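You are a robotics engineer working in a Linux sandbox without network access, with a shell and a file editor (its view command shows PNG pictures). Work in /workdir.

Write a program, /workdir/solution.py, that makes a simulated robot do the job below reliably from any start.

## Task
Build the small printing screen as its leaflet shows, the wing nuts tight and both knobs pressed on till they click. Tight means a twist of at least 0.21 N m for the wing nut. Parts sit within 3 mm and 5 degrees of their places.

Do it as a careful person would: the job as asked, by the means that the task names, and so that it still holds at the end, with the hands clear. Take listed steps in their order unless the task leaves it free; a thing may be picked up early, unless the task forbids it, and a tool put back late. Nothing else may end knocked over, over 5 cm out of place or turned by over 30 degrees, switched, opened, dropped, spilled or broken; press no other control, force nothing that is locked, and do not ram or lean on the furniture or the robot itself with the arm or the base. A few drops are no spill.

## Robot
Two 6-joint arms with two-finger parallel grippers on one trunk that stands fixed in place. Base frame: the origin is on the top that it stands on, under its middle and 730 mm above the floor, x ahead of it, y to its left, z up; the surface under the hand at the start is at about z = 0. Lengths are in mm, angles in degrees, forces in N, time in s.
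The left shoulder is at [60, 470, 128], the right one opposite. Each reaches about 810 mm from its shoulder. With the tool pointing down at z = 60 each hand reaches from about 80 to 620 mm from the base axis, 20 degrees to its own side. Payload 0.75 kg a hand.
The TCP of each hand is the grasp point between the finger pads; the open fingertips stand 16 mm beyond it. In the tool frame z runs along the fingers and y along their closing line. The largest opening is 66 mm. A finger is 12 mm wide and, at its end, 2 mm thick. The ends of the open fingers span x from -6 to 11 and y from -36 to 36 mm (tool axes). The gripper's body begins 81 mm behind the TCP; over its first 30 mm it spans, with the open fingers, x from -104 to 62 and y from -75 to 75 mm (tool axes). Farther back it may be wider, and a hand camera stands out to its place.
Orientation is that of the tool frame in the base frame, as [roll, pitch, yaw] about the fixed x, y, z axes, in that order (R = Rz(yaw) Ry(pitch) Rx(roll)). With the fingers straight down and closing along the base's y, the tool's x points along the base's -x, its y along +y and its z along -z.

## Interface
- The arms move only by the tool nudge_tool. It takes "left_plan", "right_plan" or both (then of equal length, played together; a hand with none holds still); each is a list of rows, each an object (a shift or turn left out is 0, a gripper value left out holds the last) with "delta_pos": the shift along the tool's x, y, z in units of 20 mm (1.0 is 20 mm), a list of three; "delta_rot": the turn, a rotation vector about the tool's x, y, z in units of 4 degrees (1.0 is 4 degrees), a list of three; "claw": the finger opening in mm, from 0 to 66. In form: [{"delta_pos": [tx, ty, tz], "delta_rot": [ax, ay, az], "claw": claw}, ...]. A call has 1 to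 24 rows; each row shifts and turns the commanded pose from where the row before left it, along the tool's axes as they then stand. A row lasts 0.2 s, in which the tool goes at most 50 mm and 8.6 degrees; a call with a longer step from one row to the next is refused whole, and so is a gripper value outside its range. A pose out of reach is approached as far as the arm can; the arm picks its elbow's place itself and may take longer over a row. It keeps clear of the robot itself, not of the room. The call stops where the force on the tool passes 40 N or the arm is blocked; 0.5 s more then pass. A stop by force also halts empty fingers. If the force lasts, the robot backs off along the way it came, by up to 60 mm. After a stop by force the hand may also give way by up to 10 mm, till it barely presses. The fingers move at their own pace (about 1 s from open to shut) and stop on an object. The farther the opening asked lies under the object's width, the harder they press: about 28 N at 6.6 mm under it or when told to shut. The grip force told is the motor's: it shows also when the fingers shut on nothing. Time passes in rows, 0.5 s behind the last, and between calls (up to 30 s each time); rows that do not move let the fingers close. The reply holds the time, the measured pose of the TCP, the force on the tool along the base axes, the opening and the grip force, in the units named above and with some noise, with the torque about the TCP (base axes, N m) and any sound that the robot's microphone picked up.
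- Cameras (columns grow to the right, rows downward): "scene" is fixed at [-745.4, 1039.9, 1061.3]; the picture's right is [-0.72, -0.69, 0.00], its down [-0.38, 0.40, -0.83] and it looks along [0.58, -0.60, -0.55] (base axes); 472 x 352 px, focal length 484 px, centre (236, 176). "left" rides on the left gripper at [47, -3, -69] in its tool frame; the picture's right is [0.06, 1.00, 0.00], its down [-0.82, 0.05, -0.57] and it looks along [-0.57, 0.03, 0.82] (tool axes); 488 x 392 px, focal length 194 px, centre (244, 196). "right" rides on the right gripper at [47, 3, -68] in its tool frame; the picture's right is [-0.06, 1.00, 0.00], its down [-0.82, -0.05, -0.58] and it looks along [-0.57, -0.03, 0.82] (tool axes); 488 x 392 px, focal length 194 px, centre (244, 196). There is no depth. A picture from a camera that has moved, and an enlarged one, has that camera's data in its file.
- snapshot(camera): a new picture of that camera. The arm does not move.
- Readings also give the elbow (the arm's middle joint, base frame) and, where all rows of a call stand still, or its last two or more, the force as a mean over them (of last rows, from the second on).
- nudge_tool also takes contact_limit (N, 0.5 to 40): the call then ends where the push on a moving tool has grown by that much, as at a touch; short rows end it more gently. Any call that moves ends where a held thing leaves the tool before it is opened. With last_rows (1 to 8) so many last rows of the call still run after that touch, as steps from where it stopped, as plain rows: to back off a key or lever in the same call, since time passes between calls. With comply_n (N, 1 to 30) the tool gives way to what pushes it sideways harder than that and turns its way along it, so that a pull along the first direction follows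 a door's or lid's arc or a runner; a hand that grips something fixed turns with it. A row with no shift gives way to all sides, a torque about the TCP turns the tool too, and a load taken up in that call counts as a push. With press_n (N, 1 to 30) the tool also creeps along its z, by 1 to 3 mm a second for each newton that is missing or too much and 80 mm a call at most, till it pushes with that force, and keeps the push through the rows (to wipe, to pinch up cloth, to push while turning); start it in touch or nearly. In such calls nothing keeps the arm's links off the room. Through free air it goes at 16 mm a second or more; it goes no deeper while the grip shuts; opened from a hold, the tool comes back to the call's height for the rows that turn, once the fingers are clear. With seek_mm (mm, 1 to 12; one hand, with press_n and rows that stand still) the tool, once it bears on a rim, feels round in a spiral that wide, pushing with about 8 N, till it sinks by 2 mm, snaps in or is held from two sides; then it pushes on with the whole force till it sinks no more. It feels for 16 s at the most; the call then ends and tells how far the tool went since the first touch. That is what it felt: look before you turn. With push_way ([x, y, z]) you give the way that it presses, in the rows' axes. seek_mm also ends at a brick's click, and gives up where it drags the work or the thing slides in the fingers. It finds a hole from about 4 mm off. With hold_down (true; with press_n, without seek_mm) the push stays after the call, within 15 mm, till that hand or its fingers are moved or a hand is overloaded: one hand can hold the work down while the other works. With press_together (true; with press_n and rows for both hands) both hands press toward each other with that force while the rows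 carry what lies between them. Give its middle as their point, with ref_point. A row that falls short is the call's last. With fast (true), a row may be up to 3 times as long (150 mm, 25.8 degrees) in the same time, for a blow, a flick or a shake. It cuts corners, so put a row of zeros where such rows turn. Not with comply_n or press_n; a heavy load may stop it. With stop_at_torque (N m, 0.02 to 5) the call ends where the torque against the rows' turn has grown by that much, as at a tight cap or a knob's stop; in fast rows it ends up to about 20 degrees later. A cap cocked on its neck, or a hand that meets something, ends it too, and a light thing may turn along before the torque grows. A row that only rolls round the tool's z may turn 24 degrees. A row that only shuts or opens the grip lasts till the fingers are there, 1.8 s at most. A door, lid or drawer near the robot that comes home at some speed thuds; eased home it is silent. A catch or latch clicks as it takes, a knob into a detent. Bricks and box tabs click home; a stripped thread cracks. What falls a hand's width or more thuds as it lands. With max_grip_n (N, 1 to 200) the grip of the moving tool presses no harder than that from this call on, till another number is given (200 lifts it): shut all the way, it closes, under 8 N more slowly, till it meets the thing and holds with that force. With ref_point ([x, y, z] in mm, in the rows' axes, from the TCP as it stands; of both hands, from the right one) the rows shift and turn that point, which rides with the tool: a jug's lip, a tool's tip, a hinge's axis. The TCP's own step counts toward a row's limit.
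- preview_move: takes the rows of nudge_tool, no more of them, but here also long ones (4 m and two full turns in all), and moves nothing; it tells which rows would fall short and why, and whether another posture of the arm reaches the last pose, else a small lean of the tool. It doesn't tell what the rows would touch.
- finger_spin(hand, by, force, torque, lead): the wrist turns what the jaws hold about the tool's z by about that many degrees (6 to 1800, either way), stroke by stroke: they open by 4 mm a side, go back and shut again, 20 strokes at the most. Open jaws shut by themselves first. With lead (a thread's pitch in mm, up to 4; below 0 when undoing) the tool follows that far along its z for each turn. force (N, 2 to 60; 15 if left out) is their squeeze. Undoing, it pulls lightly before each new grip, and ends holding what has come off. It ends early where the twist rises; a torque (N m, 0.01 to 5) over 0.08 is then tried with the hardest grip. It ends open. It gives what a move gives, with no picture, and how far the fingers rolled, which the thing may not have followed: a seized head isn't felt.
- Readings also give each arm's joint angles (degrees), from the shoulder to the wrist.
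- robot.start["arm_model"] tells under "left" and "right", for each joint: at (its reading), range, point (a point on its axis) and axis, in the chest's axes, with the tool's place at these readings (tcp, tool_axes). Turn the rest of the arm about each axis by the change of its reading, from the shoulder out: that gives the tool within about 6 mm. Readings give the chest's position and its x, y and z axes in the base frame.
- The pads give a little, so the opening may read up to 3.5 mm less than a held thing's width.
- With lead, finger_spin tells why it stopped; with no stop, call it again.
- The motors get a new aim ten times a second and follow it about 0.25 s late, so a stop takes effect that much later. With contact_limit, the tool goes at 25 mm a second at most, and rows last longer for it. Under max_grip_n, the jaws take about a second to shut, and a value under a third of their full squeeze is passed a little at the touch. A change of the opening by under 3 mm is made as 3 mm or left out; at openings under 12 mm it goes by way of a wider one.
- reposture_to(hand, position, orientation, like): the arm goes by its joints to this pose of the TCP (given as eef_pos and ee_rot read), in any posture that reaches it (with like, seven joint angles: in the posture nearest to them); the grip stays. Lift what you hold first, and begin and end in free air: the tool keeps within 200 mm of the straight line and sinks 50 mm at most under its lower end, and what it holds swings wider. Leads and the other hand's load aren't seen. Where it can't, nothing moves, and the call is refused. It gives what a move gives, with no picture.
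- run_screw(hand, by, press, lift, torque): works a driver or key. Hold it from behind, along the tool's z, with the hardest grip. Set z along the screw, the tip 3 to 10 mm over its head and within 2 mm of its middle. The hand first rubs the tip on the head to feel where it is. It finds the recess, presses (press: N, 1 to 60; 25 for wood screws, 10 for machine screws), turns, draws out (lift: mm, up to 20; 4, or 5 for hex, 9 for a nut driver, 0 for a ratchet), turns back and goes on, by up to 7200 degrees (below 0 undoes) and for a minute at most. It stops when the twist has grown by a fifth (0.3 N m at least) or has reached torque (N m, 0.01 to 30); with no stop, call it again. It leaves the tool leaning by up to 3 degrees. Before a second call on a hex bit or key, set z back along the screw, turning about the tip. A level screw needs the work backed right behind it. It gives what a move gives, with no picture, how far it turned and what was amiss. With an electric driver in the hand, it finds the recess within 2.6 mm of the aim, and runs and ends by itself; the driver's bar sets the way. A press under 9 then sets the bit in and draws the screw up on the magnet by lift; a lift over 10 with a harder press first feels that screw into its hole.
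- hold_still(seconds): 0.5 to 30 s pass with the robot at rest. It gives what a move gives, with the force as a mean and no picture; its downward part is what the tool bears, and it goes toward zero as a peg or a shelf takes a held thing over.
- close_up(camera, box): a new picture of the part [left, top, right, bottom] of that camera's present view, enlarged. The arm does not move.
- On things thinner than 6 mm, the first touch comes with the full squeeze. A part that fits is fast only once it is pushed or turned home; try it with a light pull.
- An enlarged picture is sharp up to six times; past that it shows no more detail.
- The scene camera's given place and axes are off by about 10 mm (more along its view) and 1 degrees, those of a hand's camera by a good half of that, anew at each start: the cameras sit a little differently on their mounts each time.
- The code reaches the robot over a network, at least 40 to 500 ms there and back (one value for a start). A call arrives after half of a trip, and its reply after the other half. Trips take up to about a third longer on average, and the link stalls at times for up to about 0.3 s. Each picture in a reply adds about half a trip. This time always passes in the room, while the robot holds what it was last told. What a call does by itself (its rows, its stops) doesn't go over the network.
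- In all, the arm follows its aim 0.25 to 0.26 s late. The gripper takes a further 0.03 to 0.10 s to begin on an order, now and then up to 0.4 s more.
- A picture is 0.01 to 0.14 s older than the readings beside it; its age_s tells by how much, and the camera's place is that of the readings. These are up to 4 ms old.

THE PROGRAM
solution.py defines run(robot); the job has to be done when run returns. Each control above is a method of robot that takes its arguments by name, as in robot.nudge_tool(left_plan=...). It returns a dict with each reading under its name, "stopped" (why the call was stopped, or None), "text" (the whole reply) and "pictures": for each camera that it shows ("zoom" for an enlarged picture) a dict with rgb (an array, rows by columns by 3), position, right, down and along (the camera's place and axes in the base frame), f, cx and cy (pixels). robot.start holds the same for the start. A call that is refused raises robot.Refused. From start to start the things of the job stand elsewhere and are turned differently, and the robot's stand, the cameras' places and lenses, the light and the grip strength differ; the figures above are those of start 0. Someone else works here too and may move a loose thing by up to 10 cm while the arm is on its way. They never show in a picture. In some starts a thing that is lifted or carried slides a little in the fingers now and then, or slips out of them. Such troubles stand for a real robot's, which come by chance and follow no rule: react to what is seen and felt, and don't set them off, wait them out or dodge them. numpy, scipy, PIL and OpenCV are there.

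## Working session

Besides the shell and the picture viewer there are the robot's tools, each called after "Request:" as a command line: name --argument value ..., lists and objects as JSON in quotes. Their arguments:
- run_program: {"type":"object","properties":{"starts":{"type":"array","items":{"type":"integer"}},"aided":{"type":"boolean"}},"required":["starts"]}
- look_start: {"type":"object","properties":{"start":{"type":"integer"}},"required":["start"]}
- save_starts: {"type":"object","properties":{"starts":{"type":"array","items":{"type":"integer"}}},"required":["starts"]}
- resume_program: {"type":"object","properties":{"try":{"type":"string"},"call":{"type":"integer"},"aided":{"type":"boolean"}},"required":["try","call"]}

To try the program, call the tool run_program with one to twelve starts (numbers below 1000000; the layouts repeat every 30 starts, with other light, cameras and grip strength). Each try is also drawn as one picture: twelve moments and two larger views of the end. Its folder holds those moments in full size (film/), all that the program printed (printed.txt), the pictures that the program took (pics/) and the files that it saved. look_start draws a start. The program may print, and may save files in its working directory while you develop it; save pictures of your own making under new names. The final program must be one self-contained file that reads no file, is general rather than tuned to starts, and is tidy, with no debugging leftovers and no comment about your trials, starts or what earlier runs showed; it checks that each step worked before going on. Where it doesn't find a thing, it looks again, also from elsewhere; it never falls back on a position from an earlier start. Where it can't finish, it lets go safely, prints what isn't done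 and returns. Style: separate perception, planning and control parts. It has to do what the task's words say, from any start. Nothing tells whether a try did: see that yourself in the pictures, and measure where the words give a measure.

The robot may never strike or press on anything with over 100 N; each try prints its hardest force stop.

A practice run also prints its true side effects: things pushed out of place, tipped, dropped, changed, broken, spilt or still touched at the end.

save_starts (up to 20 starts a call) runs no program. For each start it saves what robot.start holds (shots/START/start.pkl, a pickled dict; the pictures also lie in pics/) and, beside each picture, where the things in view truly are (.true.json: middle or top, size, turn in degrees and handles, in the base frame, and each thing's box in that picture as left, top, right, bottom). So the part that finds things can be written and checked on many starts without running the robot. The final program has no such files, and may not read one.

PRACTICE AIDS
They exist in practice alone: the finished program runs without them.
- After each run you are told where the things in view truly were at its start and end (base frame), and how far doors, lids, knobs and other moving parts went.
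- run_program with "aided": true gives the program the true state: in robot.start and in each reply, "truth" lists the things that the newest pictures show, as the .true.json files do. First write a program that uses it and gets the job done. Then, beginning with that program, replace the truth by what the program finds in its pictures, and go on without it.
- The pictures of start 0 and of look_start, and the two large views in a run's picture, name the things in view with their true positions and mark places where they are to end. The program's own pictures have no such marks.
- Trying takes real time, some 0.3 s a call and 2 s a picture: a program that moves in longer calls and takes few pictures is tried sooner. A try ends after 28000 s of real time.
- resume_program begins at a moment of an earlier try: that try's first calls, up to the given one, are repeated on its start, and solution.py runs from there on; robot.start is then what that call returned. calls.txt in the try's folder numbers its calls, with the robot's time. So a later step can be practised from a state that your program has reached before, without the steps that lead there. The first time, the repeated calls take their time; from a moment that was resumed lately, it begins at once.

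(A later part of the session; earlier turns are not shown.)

```bash
cd /workdir; python3 - <<'E'
import sys; sys.path.insert(0,'/workdir/dev')
from ed import *
open('/workdir/src/e_detect.py','a').write('''

def stencil_place(pictures):
    """Roughly where the panel lies, from the picture that shows most of its stencil; None where none does."""
    patches = []
    for picture in pictures:
        mask = stencil_mask(picture)
        if mask.sum() > 100:
            middle, length, width, _ = footprint(picture, mask, PANEL_TOP)
            patches += [(length * width, np.r_[middle, 0])] * bool(120 < length < 260 and middle[0] < 540)
    return max(patches, key=lambda patch: patch[0], default=[None])[-1]
''')
method('j_job.py','stencil_in_first_pictures','''
    def find_stencil(self):
        """Roughly where the panel lies: by the first pictures, or else by a look over the table."""
        place = stencil_place([Picture(data, camera_pose(data)) for data in self.robot.start["pictures"].values()])
        for side in SHOULDER:
            if place is None:
                place = stencil_place(self.pictures_from(side, survey_poses(side, SURVEY_VIEWS, 0)))
        if place is None:
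            raise Missed("the panel is not in sight")
        return place
''')
sub('j_job.py','''        centre, sightings = self.stencil_in_first_pictures(), []
        calibrations = [hand.arm.calibration for hand in self.hands.values()]
        for hand in self.hands.values():
            hand.park()
''','''        for hand in self.hands.values():
            hand.park()
        centre, sightings = self.find_stencil(), []
        calibrations = [hand.arm.calibration for hand in self.hands.values()]
''')
sub('j_job.py','''            self.room.joint_offsets[side] = self.hands[side].arm.calibration.errors[:6]
''','''            self.room.joint_offsets[side] = self.hands[side].arm.calibration.errors[:6]
        if not sightings:
            raise Missed("the panel can't be made out")
''')
sub('j_job.py','''        def tool_poses(side, views):
            return [from_shoulder(side, azimuth + 4 * vary, radius, 220, (turn - 25 * vary) * JOINT_SIGN[side][0], lean)
                    for azimuth, radius, turn, lean in views]
        vary = (0, 1, -1)[self.surveys % 3]
        self.surveys += 1
        pictures = [picture for side in SHOULDER for picture in self.pictures_from(side, tool_poses(side, SURVEY_VIEWS))]
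        outer = tool_poses("right", OUTER_VIEWS)
''','''        vary = (0, 1, -1)[self.surveys % 3]
        self.surveys += 1
        pictures = [picture for side in SHOULDER for picture in self.pictures_from(side, survey_poses(side, SURVEY_VIEWS, vary))]
        outer = survey_poses("right", OUTER_VIEWS, vary)
''')
s=open('/workdir/src/j_job.py').read()
a=s.index('SURVEY_VIEWS = '); b=s.index('MOST_STEPS, MOST')
views=s[a:b]; open('/workdir/src/j_job.py','w').write(s[:a]+s[b:])
sub('f_paths.py','TIP = np.array([(0.0, 0.0, FINGERTIP)])\n','TIP = np.array([(0.0, 0.0, FINGERTIP)])\n'+views)
sub('f_paths.py','''def bearing(side, p):''','''def survey_poses(side, views, vary):
    """Tool poses high over the table, each given by bearing, distance, turn and lean; `vary` moves them a little."""
    return [from_shoulder(side, azimuth + 4 * vary, radius, 220, (turn - 25 * vary) * JOINT_SIGN[side][0], lean)
            for azimuth, radius, turn, lean in views]


def bearing(side, p):''')
method('j_job.py','build','''
    def build(self):
        """Goes through the leaflet's steps as far as they can be done."""
        for kind in LEAFLET_ORDER:
            if not self.do_stage(kind):
                break

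    def finish(self):
        """Lets go, draws both hands back, and tells what isn't done."""
        for _ in range(3):
            try:
                self.come_free()
                break
            except Blocked as trouble:
                print(f"The hands are not clear yet: {trouble}.")
        for kind in LEAFLET_ORDER:
            missing = len(self.scene.unfinished_seats(kind))
            if missing:
                print(f"Not done: {missing} of the {kind.name}s.")
''')
method('j_job.py','run','''
def run(robot):
    job = Job(robot)
    try:
        job.calibrate_arms()
        job.survey()
        job.build()
    except (Missed, Blocked) as trouble:
        print(f"Giving up: {trouble}.")
    finally:
        job.finish()
''')
sub('h_arm.py','''        reply = self.robot.nudge_tool(**{self.side + "_plan": rows}, **options)
''','''        try:
            reply = self.robot.nudge_tool(**{self.side + "_plan": rows}, **options)
        except self.robot.Refused as refusal:
            raise Blocked(f"a move was refused ({refusal})") from refusal
''')
E
cat > dev/t_resume.py <<'E'
def run(robot):
    job=restored(); job.build(); job.finish()
E
python3 dev/build.py lib; cd dev; python3 - <<'E'
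from dv import *
import pickle
for n in range(30):
    st=pickle.load(open(f'/workdir/shots/{n}/start.pkl','rb'))
    p=stencil_place([Picture(d,camera_pose(d)) for d in st['pictures'].values()]); print(n,None if p is None else p[:2].round(),end='; ')
E
echo; OMP_NUM_THREADS=1 timeout 560 python3 world.py 9 10 13 14 17 18 21 23 24 25 26 28 11 20 12 | sort -n
```

```text
0 [317.  14.]; 1 [249. -31.]; 2 [285.   5.]; 3 [282.  27.]; 4 [403.   9.]; 5 [254.  74.]; 6 [319.   4.]; 7 [306.   1.]; 8 [266. -41.]; 9 [342. -32.]; 10 [292. -19.]; 11 [301.   3.]; 12 [333.  55.]; 13 [374.  36.]; 14 [201. -89.]; 15 [274.   8.]; 16 [299.   8.]; 17 [ 256. -113.]; 18 [281. -63.]; 19 [274.  -7.]; 20 [320.   9.]; 21 [372.  19.]; 22 [337.  71.]; 23 [329. -40.]; 24 [221.  18.]; 25 [ 220. -225.]; 26 [422.  28.]; 27 [298. -41.]; 28 [217.   2.]; 29 [245.  23.]; 
9 13s | Lm5 Lm14 | Rm2 Rm13 | Lm1 Lm2 Lm19 Lp4 Rm0 | Re24 Rm5 Re25 Rm7 Re93 Re25 Rm7 | Rm3 Rm16
10 45s | Lm3 Lm15 | Rm2 Rm16 | Lm2 Lm3 Lm18 Lp4 Rm0 | Re24 Rm5 Re89 Re24 Rm6 Re90 Re24 Rm8 STUCK[[163.0, -592.0]] | Rm0 Rm9
11 32s | Lm2 Lm6 | Rm3 Rp5 Lm3 | Lm2 Lm2 Lm14 Lm19 | Re31 Rm4 Re92 Re24 Rm7 Re26 Rp7 Lm6 Re128 Re23 Rp7 Lm7 | Lm8 Lm19
12 31s | Lm2 Lm4 | Rm4 Rm13 | Lm2 Lm2 Lm3 Lm15 | Re24 Rm4 Re24 Rm6 Re89 Re24 Rp6 Lm5 Re94 Re24 Rp8 Lm7 | Rm5 Lm13
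13 34s | Lm2 Lm11 | Rm6 Rm23 | <l -33,-51,9> Lm2 Lm5 Lm11 Lm34 | Re33 Rm6 Re33 Rm8 Le88 Le24 Lm4 | Rm9 Rm16
14 34s | Lm11 Lm31 | Rm4 Rm14 | <r 88,84,6> Lm3 Lm3 Lm10 Lm17 | Re35 Rm4 Re31 Rm7 Re94 Re24 Rp5 Lm5 Re137 Re23 Rp7 Lm7 | Rm0 Lm15
17 24s | Lm4 Rm16 | Rm3 Rm10 | <r 76,94,-5> Lm1 Lm1 Lm11 Lm17 | Re30 Rm4 Re24 Rm8 Re26 Rp7 Lm6 | Rm0 STUCK[[182.0, -610.0]]
18 7s | Lm8 Lm10 | Rm2 Rm15 | Lm1 Lm2 Lm16 Lm32 | Re28 Rm7 Re23 Rm7 Re22 Rp7 Lm6 | Rm0 Rm11
20 11s | Lm2 Lm6 | Rm3 Lm8 | Lm2 Lm3 Lm11 Lm18 | Re31 Rm8 Re24 Rm5 Re24 Rp6 Lm5 Re24 Rp7 Lm6 | Rm0 Rm18
21 42s | Lm1 Lm11 | Rm8 Rm14 | <l -42,-23,27> Lm2 Lm5 Lm11 Lm32 | Re27 Rm6 Re23 Rm8 Re23 Rp5 Lm5 Re91 Re24 Rp9 Lm8 | Rm0 Rm13
23 48s | Lm2 Lm16 | Rm0 Rm5 | <r -26,21,7> Lm2 Lm5 Lm9 Lm19 | Re88 Re24 Rm4 Re134 Re24 Rm4 STUCK[[459.0, -541.0]] | Rm0 Rm14
24 28s | Lm3 Lm7 | Rm12 Lm20 | <r 68,-9,-33> Lm2 Lm2 Lm10 Lm18 | Re27 Rm7 Re27 Rm7 Re27 Rp7 Lm6 Re24 Rp8 Lm7 | Rm2 Rm36
25 35s | Rm7 Rp79 Rm3 | Rm2 Rp119 Rm40 | <r 99,228,0> Lm1 Lm4 Lm8 Lm18 | Re28 Rm6 Re28 Rm6 Re23 Rp7 Lm6 Re128 Re24 Rp8 Lm7 | Rm0 Rm10
26 27s | Lm3 Lp8 Rm7 | Rm2 Rp10 Lm8 | <l -58,-36,-27> Lm2 Lm5 Lm11 Lm31 | Re23 Rm6 Re24 Rm8 Re132 Re23 Rp5 Lm5 | Rm0 Rm13
28 31s | Lm4 Rm10 | Rm8 Rm44 | <r 69,-13,-13> Lm1 Lm2 Lm9 | Re38 Rm6 Re23 Rm7 Re93 Re24 Rp7 Lm6 STUCK[[442.0, -552.0]] | Rm3 Rm14
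```

```bash
cd /workdir && ls && wc -l src/*.py && ls dev && cat dev/build.py
```

```text
__pycache__
dev
pics
runs
shots
solution.py
src
start0
   176 src/a_geometry.py
   198 src/b_models.py
   190 src/b_parts.py
   157 src/c_edges.py
   118 src/d_calibration.py
    65 src/e_detect.py
   153 src/e_map.py
   198 src/e_stock.py
   152 src/f_paths.py
   155 src/g_grips.py
   344 src/g_plan.py
   243 src/h_arm.py
   554 src/i_skills.py
   274 src/j_job.py
  2977 total
build.py
bundle.py
bundle2.py
det1.py
det2.py
dims.py
dims2.py
dims3.py
dv.py
ed.py
few.py
fing.pkl
fitall.py
fitarm.py
fitfing.py
fits.pkl
jl.py
jl2.py
jl3.py
jl4.py
jl5.py
jl6.py
jl7.py
jl8.py
jl9.py
ks.py
layouts.py
leaf.pkl
lib0.py
mont.py
mos.py
mounts.pkl
mounts.py
n.sh
o.sh
plot.py
probe.pkl
q.py
q2.py
rp.py
sol.py
sv.py
t1.py
t10.py
t11.py
t12.py
t13.py
t14.py
t15.py
t16.py
t17.py
t18.py
t19.py
t2.py
t20.py
t21.py
t3.py
t4.py
t5.py
t6.py
t7.py
t8.py
t9.py
t_bar.py
t_dead.py
t_fing.py
t_knob.py
t_nut1.py
t_nut2.py
t_nut3.py
t_nutcap.py
t_probe.py
t_rep.py
t_resume.py
t_seek.py
t_servo.py
t_start.py
t_survey.py
t_views.py
t_wash.py
vis0.py
world.py
wrap.py
import sys,glob,base64,os,re
parts=sorted(glob.glob('/workdir/src/*.py'))
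extra=[a for a in sys.argv[1:] if a.endswith('.py')]
txt='\n\n'.join(open(p).read().rstrip('\n')+'\n' for p in parts)
open('/workdir/dev/sol.py','w').write(txt+'\n\ndef note(*a): pass\ndef keep(*a): pass\ndef checkpoint(*a): pass\n')
for a in sys.argv[1:]:
    if a.endswith('.bin'):
        n=int(os.path.basename(a).split('_')[1]); print('resume',a.split('/')[-2],'call',n)
        txt+=f"\nCALL0={n}\nSTATE={base64.b64encode(open(a,'rb').read())!r}\n"
for e in extra: txt+='\n\n'+open(e).read()
if 'final' in sys.argv:
    txt=''.join(l for l in txt.splitlines(True) if not re.match(r'\s*(note|keep|checkpoint)\(',l))
if 'lib' not in sys.argv: open('/workdir/solution.py','w').write(txt)
```

```bash
cd /workdir && cat src/j_job.py
```

```text
# ======================================================================================
# The job
# ======================================================================================

MOST_STEPS, MOST_SETBACKS = 120, 10


class Job:
    def __init__(self, robot):
        self.robot, self.room, self.scene = robot, Room(), Scene()
        self.hands = {side: Hand(Arm(robot, side, self.room), self.scene) for side in SHOULDER}
        for hand in self.hands.values():
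            hand.arm.pair = [each.arm for each in self.hands.values()]
        self.planner = Planner(self.scene, self.room)
        self.surveys, self.trying, self.last_seat = 0, None, None

    def hand(self, side):
        """The hand that is to work next, with the other one out of its way."""
        self.hands[other(side)].park()
        self.hands[side].parked = False
        return self.hands[side]

    # ---- getting to know the robot and the table ----

    def find_stencil(self):
        """Roughly where the panel lies: by the first pictures, or else by a look over the table."""
        place = stencil_place([Picture(data, camera_pose(data)) for data in self.robot.start["pictures"].values()])
        for side in SHOULDER:
            if place is None:
                place = stencil_place(self.pictures_from(side, survey_poses(side, SURVEY_VIEWS, 0)))
        if place is None:
            raise Missed("the panel is not in sight")
        return place

    def learn_camera_mount(self, arm):
        for opening in (36, 28, 44):
            arm.set_grip(opening)
            around_fingers = np.array([(x, y, z) for x, z in ((26, 16), (-22, 5)) for y in (-42, 42)])
            quality = arm.calibration.fit_mount(arm.enlarged(around_fingers, arm.calibration.given_mount), arm.gap)
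            note('mount', quality)
            if quality > 0.75:
                break
        arm.set_grip(66)

    def look_from(self, hand, view):
        """A picture from a tool pose, or None where the arm doesn't get there."""
        try:
            if not hand.arm.in_step:
                hand.arm.sync()
            hand.arm.swing(view, rest=1)
        except Blocked as trouble:
            note('view blocked', trouble)
            return None
        return hand.arm.look()

    def calibrate_arms(self):
        """Learns both arms' errors by looking at the panel from many postures."""
        for hand in self.hands.values():
            hand.park()
        centre, sightings = self.find_stencil(), []
        calibrations = [hand.arm.calibration for hand in self.hands.values()]
        for side in SHOULDER:
            self.learn_camera_mount(self.hand(side).arm)
            for view in panel_views(self.room, side, centre):
                picture = self.look_from(self.hands[side], view)
                fit = picture and find_panel(picture, self.scene.panel)
                if fit:
                    sightings.append(Sighting(self.hands[side].arm.calibration, picture.q, picture.camera, fit))
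                    self.scene.panel, misses = calibrate(calibrations, sightings)
            note('calibrated', len(sightings), misses)
            self.room.joint_offsets[side] = self.hands[side].arm.calibration.errors[:6]
        if not sightings:
            raise Missed("the panel can't be made out")

    def pictures_from(self, side, views):
        """Pictures of the table from these tool poses."""
        hand = self.hand(side)
        hand.rise(115)
        hand.arm.set_grip(66)
        return [picture for picture in (self.look_from(hand, view) for view in views) if picture]

    def survey(self):
        """Looks over the whole table with both hands, from somewhat other places each time.

        The right hand also looks outward, as far as the wall is found to leave room for it.
        """
        vary = (0, 1, -1)[self.surveys % 3]
        self.surveys += 1
        pictures = [picture for side in SHOULDER for picture in self.pictures_from(side, survey_poses(side, SURVEY_VIEWS, vary))]
        outer = survey_poses("right", OUTER_VIEWS, vary)
        while True:
            views = [view for view in outer if self.room.reachable("right", view, 20)]
            outer = [view for view in outer if not self.room.reachable("right", view, 20)]
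            pictures += self.pictures_from("right", views) if views else []
            survey_table(self.scene, self.room, pictures)
            if not any(self.room.reachable("right", view, 20) for view in outer):
                break
        note('survey', self.scene.panel[:2, 3], yaw_of(self.scene.panel), 'wall', self.room.wall, *[f'{p.kind.name}{p.middle.round()}' for p in self.scene.loose()])

    # ---- single steps ----

    def inspect(self, part):
        """Looks closely at a roughly known part, and forgets it if it isn't there."""
        scene = self.scene
        p = np.r_[part.middle[:2], scene.floor_under(part.middle, [part]) + 5]
        views = {side: viewing_pose(self.room, side, p, p[2] + 75) for side in SHOULDER}
        side = min(views, key=lambda side: views[side][0] + 8 * self.hands[side].parked)
        scene.parts = [known for known in scene.parts if known is not part]
        if views[side][0] < np.inf and self.hand(side).inspect(part, views[side][1]):
            if all(norm(part.middle - known.middle) > 8 for known in scene.parts if known.seen_closely and known.kind is part.kind):
                scene.parts.append(part)
                scene.adopt_seated()

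    def carry_out(self, transfer):
        hand, part, kind = self.hand(transfer.side), transfer.part, transfer.part.kind
        note('transfer', transfer.side, kind.name, part.middle, 'tilt', tilt_of(part.pose), '->', transfer.seat, transfer.goal[:3, 3], tilt_of(transfer.goal), 'cost', transfer.cost, 'leans', tilt_of(transfer.grip.tool_for(part.pose)), tilt_of(transfer.grip.tool_for(transfer.goal)))
        seat = inverse(self.scene.panel) @ transfer.goal
        self.trying = transfer.grip.tool_for(part.pose)
        hand.take(part, transfer.grip)
        if transfer.seat is not None:
            self.last_seat = transfer.seat
            hand.mount(transfer.seat, seat)
        else:
            hand.put(transfer.goal, look=not transfer.grip.rough)
            self.planner.used_spots.append((kind, apply(transfer.goal, kind.middle)[:2]))
            part.pose = shift(*(part.middle - apply(transfer.goal, kind.middle))[:2]) @ transfer.at_rest
            part.seen_closely = kind in BARS
        self.trying = None

    def clear_away(self, part, reserved):
        if not part.seen_closely:
            return self.inspect(part)
        transfer = self.planner.clearing(part, reserved)
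        if transfer is None:
            raise Missed(f"a {part.kind.name} in the way can't be moved")
        self.carry_out(transfer)

    def shift_panel(self):
        """Takes a step toward having the panel where both arms can work on it; tells whether there is a way."""
        plan = self.planner.panel_shift()
        if plan:
            pull, hit, swept = plan
            note('shift', pull.side, self.scene.panel[:2, 3], yaw_of(self.scene.panel), '->', pull.goal[:2, 3], yaw_of(pull.goal), len(hit))
            if hit:
                self.clear_away(hit[0], swept)
            else:
                self.hand(pull.side).pull_panel(pull.part, pull.grip, pull.goal)
        return bool(plan)

    def tighten(self, nut):
        """One hand holds the frame down while the other one screws the nut on."""
        scene, place = self.scene, nut.pose[:3, 3]
        side = self.planner.turning_arm(scene.panel, nut.seat) or min(SHOULDER, key=lambda side: radius_of(side, place))
        hand, helper = self.hand(side), self.hands[other(side)]
        hand.travel(hand.over_nut(nut, 90, NUT_GRIP_HEIGHT + 25, -65), 44)
        steady = self.planner.steadying_pose(helper.side, scene.panel, place, scene.blocks())
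        if steady is not None:
            helper.press_on(steady)
            helper.arm.dip(1, STEADYING_FORCE)
        hand.screw_down(nut, helper.keep_pressing if steady is not None else lambda: None)
        hand.rise()
        if steady is not None:
            helper.park()
        if not hand.sits_right(nut):
            nut.fast = False
            raise Missed("a wing nut is not down on its washer")

    def press_home(self, knob):
        side, tool = self.planner.pressing_pose(knob)
        self.hand(side).press_knob(knob, tool)

    def advance(self, kind):
        """Does the next thing toward having all parts of this kind on the panel and fast."""
        scene, planner = self.scene, self.planner
        if kind in SMALL_PARTS and not planner.workable(scene.panel, SMALL_PARTS) and self.shift_panel():
            return
        for part in scene.mounted(kind):
            if not part.fast:
                return self.tighten(part) if kind is NUT else self.press_home(part)
        obstacles = sorted(planner.in_the_way(kind), key=lambda part: part.kind is kind)
        if obstacles:
            transfer = planner.mounting(obstacles[0]) if [part.kind for part in obstacles] == [kind] else None
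            return self.carry_out(transfer) if transfer else self.clear_away(obstacles[0], cells_under(scene.panel, 130, 100))
        unknown = [part for part in scene.loose() if not part.seen_closely]
        for part in unknown:
            if part.kind is kind:
                return self.inspect(part)
        transfer = planner.next_transfer(kind)
        if transfer:
            return self.carry_out(transfer)
        if scene.loose(kind) and not planner.workable(scene.panel, [kind]) and self.shift_panel():
            return
        if unknown and (kind in SMALL_PARTS or scene.loose(kind)):
            return self.inspect(unknown[0])
        if scene.hints and kind in SMALL_PARTS and not scene.loose(kind):
            return self.inspect(scene.hints.pop(0))
        raise Missed(f"no {kind.name} is in sight and within reach")

    def come_free(self):
        """Puts back what a hand holds, and gets both hands clear."""
        for hand in sorted(self.hands.values(), key=lambda hand: hand.part is None):
            if hand.part:
                try:
                    hand.check_hold()
                    hand.put(hand.origin)
                except (Missed, Blocked):
                    hand.part = None
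            if not hand.parked:
                hand.arm.set_grip(np.clip(hand.arm.gap + 12, 20, 66))
                hand.rise(115)
        for hand in self.hands.values():
            hand.park()

    def recover(self, kind):
        """Takes stock anew after a setback; a small part may have been left on the seat that was worked on."""
        scene = self.scene
        self.come_free()
        self.survey()
        if kind in SMALL_PARTS and self.last_seat in scene.open_seats(kind):
            suspect = Part(kind, scene.seat_pose(kind, self.last_seat), seen=False)
            scene.parts = [part for part in scene.parts if part.seen_closely or norm((part.middle - suspect.middle)[:2]) > 8]
            scene.parts.append(suspect)
        self.last_seat = None

    def do_stage(self, kind):
        """Mounts all parts of a kind, starting afresh after each setback; tells whether it got done."""
        setbacks, upset = 0, False
        for _ in range(MOST_STEPS):
            if not self.scene.unfinished_seats(kind) or setbacks > MOST_SETBACKS:
                break
            try:
                if upset:
                    self.recover(kind)
                    upset = False
                    continue
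                checkpoint(self, kind.name.replace(' ', ''))
                self.advance(kind)
            except (Missed, Blocked) as trouble:
                note('SETBACK', trouble)
                print(f"Trying again: {trouble}.")
                self.planner.failed_poses += [] if self.trying is None else [self.trying]
                setbacks, upset, self.trying = setbacks + 1, True, None
        return not self.scene.unfinished_seats(kind)

    def build(self):
        """Goes through the leaflet's steps as far as they can be done."""
        for kind in LEAFLET_ORDER:
            if not self.do_stage(kind):
                break

    def finish(self):
        """Lets go, draws both hands back, and tells what isn't done."""
        for _ in range(3):
            try:
                self.come_free()
                break
            except Blocked as trouble:
                print(f"The hands are not clear yet: {trouble}.")
        for kind in LEAFLET_ORDER:
            missing = len(self.scene.unfinished_seats(kind))
            if missing:
                print(f"Not done: {missing} of the {kind.name}s.")


def run(robot):
    job = Job(robot)
    try:
        job.calibrate_arms()
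        job.survey()
        job.build()
    except (Missed, Blocked) as trouble:
        print(f"Giving up: {trouble}.")
    finally:
        job.finish()
```

```bash
cd /workdir && cat src/g_plan.py
```

```text
# ======================================================================================
# Planning: which arm brings which part where
# ======================================================================================

SPOTS = np.array(list(itertools.product(range(170, 540, 20), range(-470, 480, 20))), float)
STATIONS = list(itertools.product(range(290, 380, 10), range(-80, 81, 20), range(0, 360, 10)))


def other(side):
    return "left" if side == "right" else "right"


def turns_of(kind):
    """The turns about the upright axis that leave a part as good as it was."""
    return [pose(rot_z(yaw)) for yaw in range(0, 360, 180 if kind in BARS else 30)]


def with_up(up):
    """An orientation in which this direction of a part points upward."""
    axis = np.cross(up, UP)
    return rot_of(np.degrees(np.arccos(np.clip(up[2], -1, 1))) * (unit(axis) if norm(axis) > 1e-6 else np.eye(3)[0]))


def settled_poses(part, turn_over):
    """(cost, pose when let go, pose at rest) for setting a part down as it lay, or a quarter turn nearer upright."""
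    kind, now = part.kind, part.pose[2, :3]
    if part.upright or not turn_over:
        T = kind.resting(with_up(UP if part.upright else now))
        return [(0.0, T, T)]
    poses = []
    for target in [UP] if now[2] > -0.3 else [np.array([0.0, way, 0.0]) for way in (1, -1)]:
        toward = unit(np.cross(target, now))
        for tilt in np.linspace(0, kind.topple if target is UP else 35, 4) if abs(now[2] + 0.5) > 0.2 else [0]:
            poses.append((0.7 * tilt, kind.resting(with_up(rot_of(tilt * toward) @ target)), kind.resting(with_up(target))))
    return poses


class Transfer:
    """One arm takes a part with a grip and lets it go at a goal: a seat, or a spot where it comes to rest."""

    def __init__(self, side, part, grip, cost, goal, seat=None, at_rest=None):
        self.side, self.part, self.grip, self.cost = side, part, grip, cost
        self.goal, self.seat, self.at_rest = goal, seat, at_rest


def cheapest(options):
    return min((option for option in options if option), key=lambda option: option.cost, default=None)


class Planner:
    def __init__(self, scene, room):
        self.scene, self.room = scene, room
        self.failed_poses, self.used_spots, self.spin_cache = [], [], {}

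    def effort(self, side, tool, opening, blocks):
        """The cost of bringing the open fingers to a pose."""
        cost = strain(self.room, side, tool)
        return cost if cost == np.inf else cost + crowding(self.room, tool, opening, blocks)

    def usable_grips(self, side, part, rough=False):
        """The square or the rough grips that this arm can take, with their costs, the cheapest first."""
        scene, usable = self.scene, []
        floor = min(scene.floor_under(part.middle, [part]), part.kind.model.lowest(part.pose) + 4)
        blocks = [block for block in scene.blocks([part]) if block[3] > floor + 1]
        for grip in rough_grips(part, floor) if rough else grips_of(part, floor, scene.rest):
            tool = grip.tool_for(part.pose)
            failures = sum(norm(pose_error(tool, failed)) < 9 for failed in self.failed_poses)
            usable.append((grip.cost + 15 * failures + self.effort(side, tool, grip.opening, blocks), grip))
        return sorted((pair for pair in usable if pair[0] < np.inf), key=lambda pair: pair[0])

    def can_spin(self, side, p):
        """Whether this arm can turn its upright hand all round over a point."""
        key = (side, round(p[0] / 4), round(p[1] / 4))
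        if key not in self.spin_cache:
            self.spin_cache[key] = all(
                self.room.reachable(side, tool_pose((4 * key[1], 4 * key[2], z), bearing(side, p) + turn), 4)
                for z in (43, 90) for turn in (0, -75, 75, -150, 150))
        return self.spin_cache[key]

    def seat_effort(self, side, kind, grip, goal, blocks):
        tool = grip.tool_for(goal)
        if grip.only_to_shift or kind is NUT and not self.can_spin(side, goal[:3, 3]):
            return np.inf
        q = solve_joints(side, tool)
        room_to_turn = 0.2 * abs(q[5] + 125) if kind is NUT and q is not None else 0
        return self.effort(side, shift(z=4) @ tool, grip.opening, blocks) + room_to_turn

    def to_seat(self, side, part, grips):
        """The cheapest way for this arm to bring a part straight to an open seat, or None."""
        scene, kind, best = self.scene, part.kind, None
        blocks = [block for block in scene.blocks([part]) if block[3] > kind.seats[0][2, 3] + 1]
        for (grip_cost, grip), seat, turn in itertools.product(grips, scene.open_seats(kind), turns_of(kind)):
            if best and grip_cost >= best.cost:
                break
            goal = scene.seat_pose(kind, seat) @ turn
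            cost = grip_cost + self.seat_effort(side, kind, grip, goal, blocks)
            if cost < (best.cost if best else np.inf):
                best = Transfer(side, part, grip, cost, goal, seat)
        return best

    def mounting_grips(self, side, kind, panel, seats):
        """The grips of an upright part with which this arm can reach one of these seats, the cheapest first."""
        grips, known = [], {}
        for grip in grips_of(Part(kind, np.eye(4)), 0.0):
            key = round(grip.held[0, 2], 2)
            if kind not in (WASHER, KNOB) or key not in known:
                known[key] = min((self.seat_effort(side, kind, grip, panel @ kind.seats[seat] @ turn, [])
                                  for seat in seats for turn in turns_of(kind)), default=np.inf)
            grips.append((grip.cost + known[key], grip))
        return sorted((pair for pair in grips if pair[0] < np.inf), key=lambda pair: pair[0])

    def free_places(self, part, spots, reserved):
        """For each spot with room for the part: its place on the floor there, and the yaws that fit."""
        scene = self.scene
        taken = np.zeros(GRID.shape[:2], bool) if reserved is None else reserved.copy()
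        for foot, half_x, half_y, _ in scene.blocks([part]):
            taken |= cells_under(foot, half_x, half_y)
        space = np.minimum(scene.elbow_room, distances(taken))
        on_panel = cells_under(*panel_block(scene.panel)[:3])
        inside, outside = distances(~on_panel), distances(on_panel)
        half = part.kind.size[0] / 2 - 12 if part.kind in BARS else 0.0
        for spot in spots:
            floor = PANEL_TOP * on_panel[cells_of(spot)]
            yaws = []
            for yaw in range(0, 360, 15 if part.kind in BARS else 30):
                axis = spot + np.linspace(-half, half, 13)[:, None] * rot_z(yaw)[:2, 0]
                level = inside[cells_of(axis[4:9])].min() > 20 if floor else outside[cells_of(axis)].min() > 24
                if level and space[cells_of(axis)].min() > (24 if part.kind in BARS else 36):
                    yaws.append(yaw)
            if yaws:
                yield spot, floor, yaws

    def to_spot(self, side, part, grips, spots, turn_over=False, onward=None, reserved=None, enough=6):
        """The cheapest way to set a part down at one of the first few spots that will do, or None.

        `onward` tells the cost of going on from a pose at rest.
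        """
        blocks, poses = self.scene.blocks([part]), settled_poses(part, turn_over)
        grips, best = distinct(grips, part), None
        for spot, floor, yaws in itertools.islice(self.free_places(part, spots, reserved), 80 if grips else 0):
            before = best
            repeats = sum(kind is part.kind and norm(spot - used) < 25 for kind, used in self.used_spots)
            for yaw, (pose_cost, let_go, at_rest) in itertools.product(yaws, poses):
                place, pose_cost = flat_pose(*spot, yaw, floor), pose_cost + 2 * max(repeats - 2, 0) ** 2
                for grip_cost, grip in grips:
                    limit = (best.cost if best else np.inf) - pose_cost - grip_cost
                    if limit <= 0:
                        break
                    cost = self.effort(side, grip.tool_for(place @ let_go), grip.opening, blocks)
                    if cost < limit:
                        cost += onward(place @ at_rest) if onward else 0
                        if cost < limit:
                            best = Transfer(side, part, grip, pose_cost + grip_cost + cost, place @ let_go, None, place @ at_rest)
                        break
            enough -= bool(before or best)
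            if enough <= 0:
                break
        return best

    def handy_spots(self, side, part, near=0.15):
        """Spots well within this arm's reach, the easiest and nearest first."""
        sweet = from_shoulder(side, 32, 370, 0)[:2, 3]
        cost = np.linalg.norm(SPOTS - sweet, axis=1) + near * np.linalg.norm(SPOTS - part.middle[:2], axis=1)
        return SPOTS[np.argsort(cost)]

    def shared_spots(self, giver):
        """Spots that both arms may reach, the easiest first; the one who takes over needs the straighter hand."""
        radii = [np.linalg.norm(SPOTS - SHOULDER[side][:2], axis=1) for side in (giver, other(giver))]
        cost = np.maximum(radii[0] - 20, radii[1]) + 2 * np.maximum(250 - SPOTS[:, 0], 0)
        return SPOTS[np.argsort(cost)][np.sort(cost) < 680]

    def onward_to_seat(self, side, part):
        """A function that tells what it costs this arm to mount a part like this one from a pose."""
        scene, kind = self.scene, part.kind
        grips, blocks = self.mounting_grips(side, kind, scene.panel, scene.open_seats(kind)), scene.blocks([part])

        def onward(T):
            costs = (cost + self.effort(side, grip.tool_for(T), grip.opening, blocks) for cost, grip in grips)
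            return min(itertools.islice((cost for cost in costs if cost < np.inf), 4), default=np.inf)
        return onward if grips else None

    def turning_over(self, side, part, grips):
        """The way to stand a part up, else to lay it where it can be stood up."""
        def onward(T):
            laid = Part(part.kind, T)
            self.scene.parts.remove(part)
            way = self.to_spot(side, laid, self.usable_grips(side, laid), [laid.middle[:2]], True)
            self.scene.parts.append(part)
            return 60 + way.cost if way else np.inf
        spots = self.handy_spots(side, part)
        return (self.to_spot(side, part, grips, spots, True)
                or self.to_spot(side, part, grips, spots, False, onward, enough=1))

    def next_transfer(self, kind):
        """The next move that brings a loose part of this kind nearer to an open seat, or None."""
        options = [(side, part, self.usable_grips(side, part))
                   for part in self.scene.loose(kind) if part.seen_closely for side in SHOULDER]
        options = sorted((option for option in options if option[2]), key=lambda option: option[2][0][0])
        upright = [option for option in options if option[1].upright]
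        best = cheapest(self.to_seat(*option) for option in upright)
        for same_arm, (side, part, grips) in itertools.product((True, False), upright):
            onward = None if best else self.onward_to_seat(side if same_arm else other(side), part)
            if onward:
                spots = self.handy_spots(side, part) if same_arm else self.shared_spots(side)
                best = self.to_spot(side, part, grips, spots, False, onward)
        for side, part, grips in options:
            if not best and not part.upright:
                best = self.turning_over(side, part, grips)
        for side, part, grips in upright:
            if not best and (grips[0][0] > 25 or grips[0][1].only_to_shift):
                best = self.to_spot(side, part, grips, self.handy_spots(side, part))
        for part in self.scene.loose(kind):
            best = best or self.fetching(part)
        return best

    def fetching(self, part, reserved=None):
        """The way to bring a small part to a handy spot in a rough grip, or None."""
        if part.kind in BARS or not part.seen_closely:
            return None
        return cheapest(self.to_spot(side, part, self.usable_grips(side, part, True), self.handy_spots(side, part),
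                                     reserved=reserved) for side in SHOULDER)

    def clearing(self, part, reserved):
        """The way to put a part down outside the reserved cells, or None."""
        ways = []
        for side in SHOULDER:
            grips, spots = self.usable_grips(side, part), self.handy_spots(side, part)
            ways.append(self.to_spot(side, part, grips, spots, True, reserved=reserved)
                        or self.to_spot(side, part, grips, spots, reserved=reserved))
        return cheapest(ways) or self.fetching(part, reserved)

    def in_the_way(self, kind):
        """The loose parts that lie on the open seats of this kind."""
        blocks = [Part(kind, self.scene.seat_pose(kind, seat)).blocks()[0] for seat in self.scene.open_seats(kind)]
        return [part for part in self.scene.loose() if gap_to_blocks(part.outline(), blocks) < -1]

    def mounting(self, part):
        """The way to bring this part straight to a seat, or None."""
        if not (part.seen_closely and part.upright):
            return None
        return cheapest(self.to_seat(side, part, self.usable_grips(side, part)) for side in SHOULDER)

    def steadying_pose(self, side, panel, stud_place, blocks=()):
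        """Where this arm's shut fingers can press on the frame, well clear of a hand that turns on that stud."""
        points = [(x, y) for x in (-75, -25, 25, 75) for y in (86, -86)] + [(x, y) for x in (116, -116) for y in (43, -43)]
        options = []
        for p, turn, lean in itertools.product(apply(panel, flat(points, FRAME_TOP)), (0, 35, -35), (12, 28)):
            tool = pinch(p, bearing(side, p) + turn, lean, FRAME_TOP)
            body = apply(tool, np.vstack([Room.HAND, (0, 0, -HAND)]))
            apart = np.linalg.norm(body[:, :2] - stud_place[:2], axis=1).min()
            own_side = (body[-1, 1] - stud_place[1]) * np.sign(SHOULDER[side][1])
            if apart > 155 and own_side > 130 and norm(p[:2] - stud_place[:2]) > 150:
                cost = self.effort(side, shift(z=8) @ tool, 0, blocks) + 0.2 * max(230 - apart, 0) + 0.2 * lean
                options.append((cost, tool))
        cost, tool = min(options, key=lambda option: option[0], default=(np.inf, None))
        return tool if cost < np.inf else None

    def pressing_pose(self, knob):
        """The arm and the pose that can best press a knob down with the shut fingertips."""
        top, options = apply(knob.pose, (0, 0, KNOB.size[2])), []
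        for side, turn, lean in itertools.product(SHOULDER, (0, 45, -45), (0, 12, -12, 25)):
            tool = pinch(top, bearing(side, top) + turn, lean, top[2])
            options.append((strain(self.room, side, tool) + abs(lean), side, tool))
        return min(options, key=lambda option: option[0])[1:]

    def turning_arm(self, panel, seat, spare=0.0):
        """The arm that can turn a nut on this seat while the other one holds the frame, or None."""
        p = (panel @ NUT.seats[seat])[:3, 3]
        for side in sorted(SHOULDER, key=lambda side: radius_of(side, p)):
            if all(self.can_spin(side, p[:2] + spare * step) for step in rectangle(0.7, 0.7)):
                if spare or self.steadying_pose(other(side), panel, p) is not None:
                    return side
        return None

    def workable(self, panel, kinds):
        """Whether all that is left to do for these kinds can be done with the panel at this pose."""
        scene = self.scene
        if NUT in kinds and not all(self.turning_arm(panel, seat) for seat in scene.unfinished_seats(NUT)):
            return False
        return all(any(self.mounting_grips(side, kind, panel, [seat]) for side in SHOULDER)
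                   for kind in kinds if kind is not NUT for seat in scene.unfinished_seats(kind))

    def panel_shift(self):
        """The way to pull the panel by a bar to a workable place: the pull, the parts in the way, the cells swept."""
        scene, options = self.scene, []
        outlines = [(part, part.outline()) for part in scene.loose()]
        edge = flat([(x, y) for x in np.linspace(-130, 130, 9) for y in np.linspace(-100, 100, 7)], 0)
        for x, y, yaw in STATIONS:
            goal = flat_pose(x, y, yaw)
            turn = abs(wrap(yaw - yaw_of(scene.panel)))
            if turn <= 90 and all(self.turning_arm(goal, seat, 14) for seat in scene.unfinished_seats(NUT)):
                way = [blend(scene.panel, goal, t) for t in np.linspace(0.1, 1, 10)]
                if min(scene.elbow_room[cells_of(apply(T, edge))].min() for T in way[2:]) > 6:
                    blocks = [panel_block(T) for T in way]
                    hit = [part for part, outline in outlines if gap_to_blocks(outline, blocks) < 5]
                    cost = 60 * len(hit) + 0.2 * norm(goal[:2, 3] - scene.panel[:2, 3]) + 0.3 * turn + 0.2 * abs(y)
                    options.append((cost, way, hit))
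        handles = [(cost, side, bar, grip) for side in SHOULDER for bar in scene.mounted() if bar.kind in BARS
                   for cost, grip in self.usable_grips(side, bar) if not grip.only_to_shift]
        handles.sort(key=lambda handle: handle[0])
        for _, way, hit in sorted(options, key=lambda option: option[0])[:40]:
            moves = [T @ inverse(scene.panel) for T in way]
            pulls = (Transfer(side, bar, grip, cost, way[-1]) for cost, side, bar, grip in handles
                     if all(strain(self.room, side, move @ grip.tool_for(bar.pose)) < np.inf for move in moves[::-3]))
            pull = next(pulls, None)
            if pull and self.workable(way[-1], LEAFLET_ORDER):
                swept = np.any([cells_under(T, 130, 100) for T in [scene.panel] + way], axis=0)
                return pull, hit, swept
        return None


class PinSearch:
    """Chooses where to aim a part at its pins, from a cloud of guesses at how far off they were measured.

    An offset is ahead, aside and, for a bar, how much farther aside its front end is.
    """

    def __init__(self, kind):
        spread = (1.2, 0.6, 0.5) if kind in BARS else (0.8, 0.7, 0.0)
        self.guesses = np.random.default_rng(1).standard_t(4, (3000, 3)) * spread
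        self.guesses[0] = 0
        self.weights = np.ones(len(self.guesses))
        self.ends, self.play = ((1, -1), 1.7) if kind in BARS else ((0,), 1.05 if kind is NUT else 1.5)

    def chances(self, offset):
        """For each guess and each pin, the chance that it finds its hole."""
        miss = self.guesses - offset
        distance = np.hypot(miss[:, :1], miss[:, 1:2] + miss[:, 2:] * self.ends)
        return 0.9 / (1 + np.exp(np.minimum((distance - self.play) / 0.25, 30)))

    def best_offset(self):
        return max(self.guesses[:400], key=lambda offset: self.weights @ self.chances(offset).prod(1))

    def learn(self, offset, went_in):
        """Takes in a failed try; `went_in` tells for each pin whether it surely found its hole."""
        chances = self.chances(offset)
        self.weights *= (1 - chances.prod(1)) * np.where(went_in, chances + 0.1, 1).prod(1)


def distinct(grips, part):
    """The best few grips; of those that differ only by the turn about a round part, the cheapest."""
    if part.kind in (WASHER, KNOB) and part.upright:
        grips = list({round(grip.held[0, 2], 1): (cost, grip) for cost, grip in grips[::-1]}.values())
    return sorted(grips, key=lambda pair: pair[0])[:24]
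```

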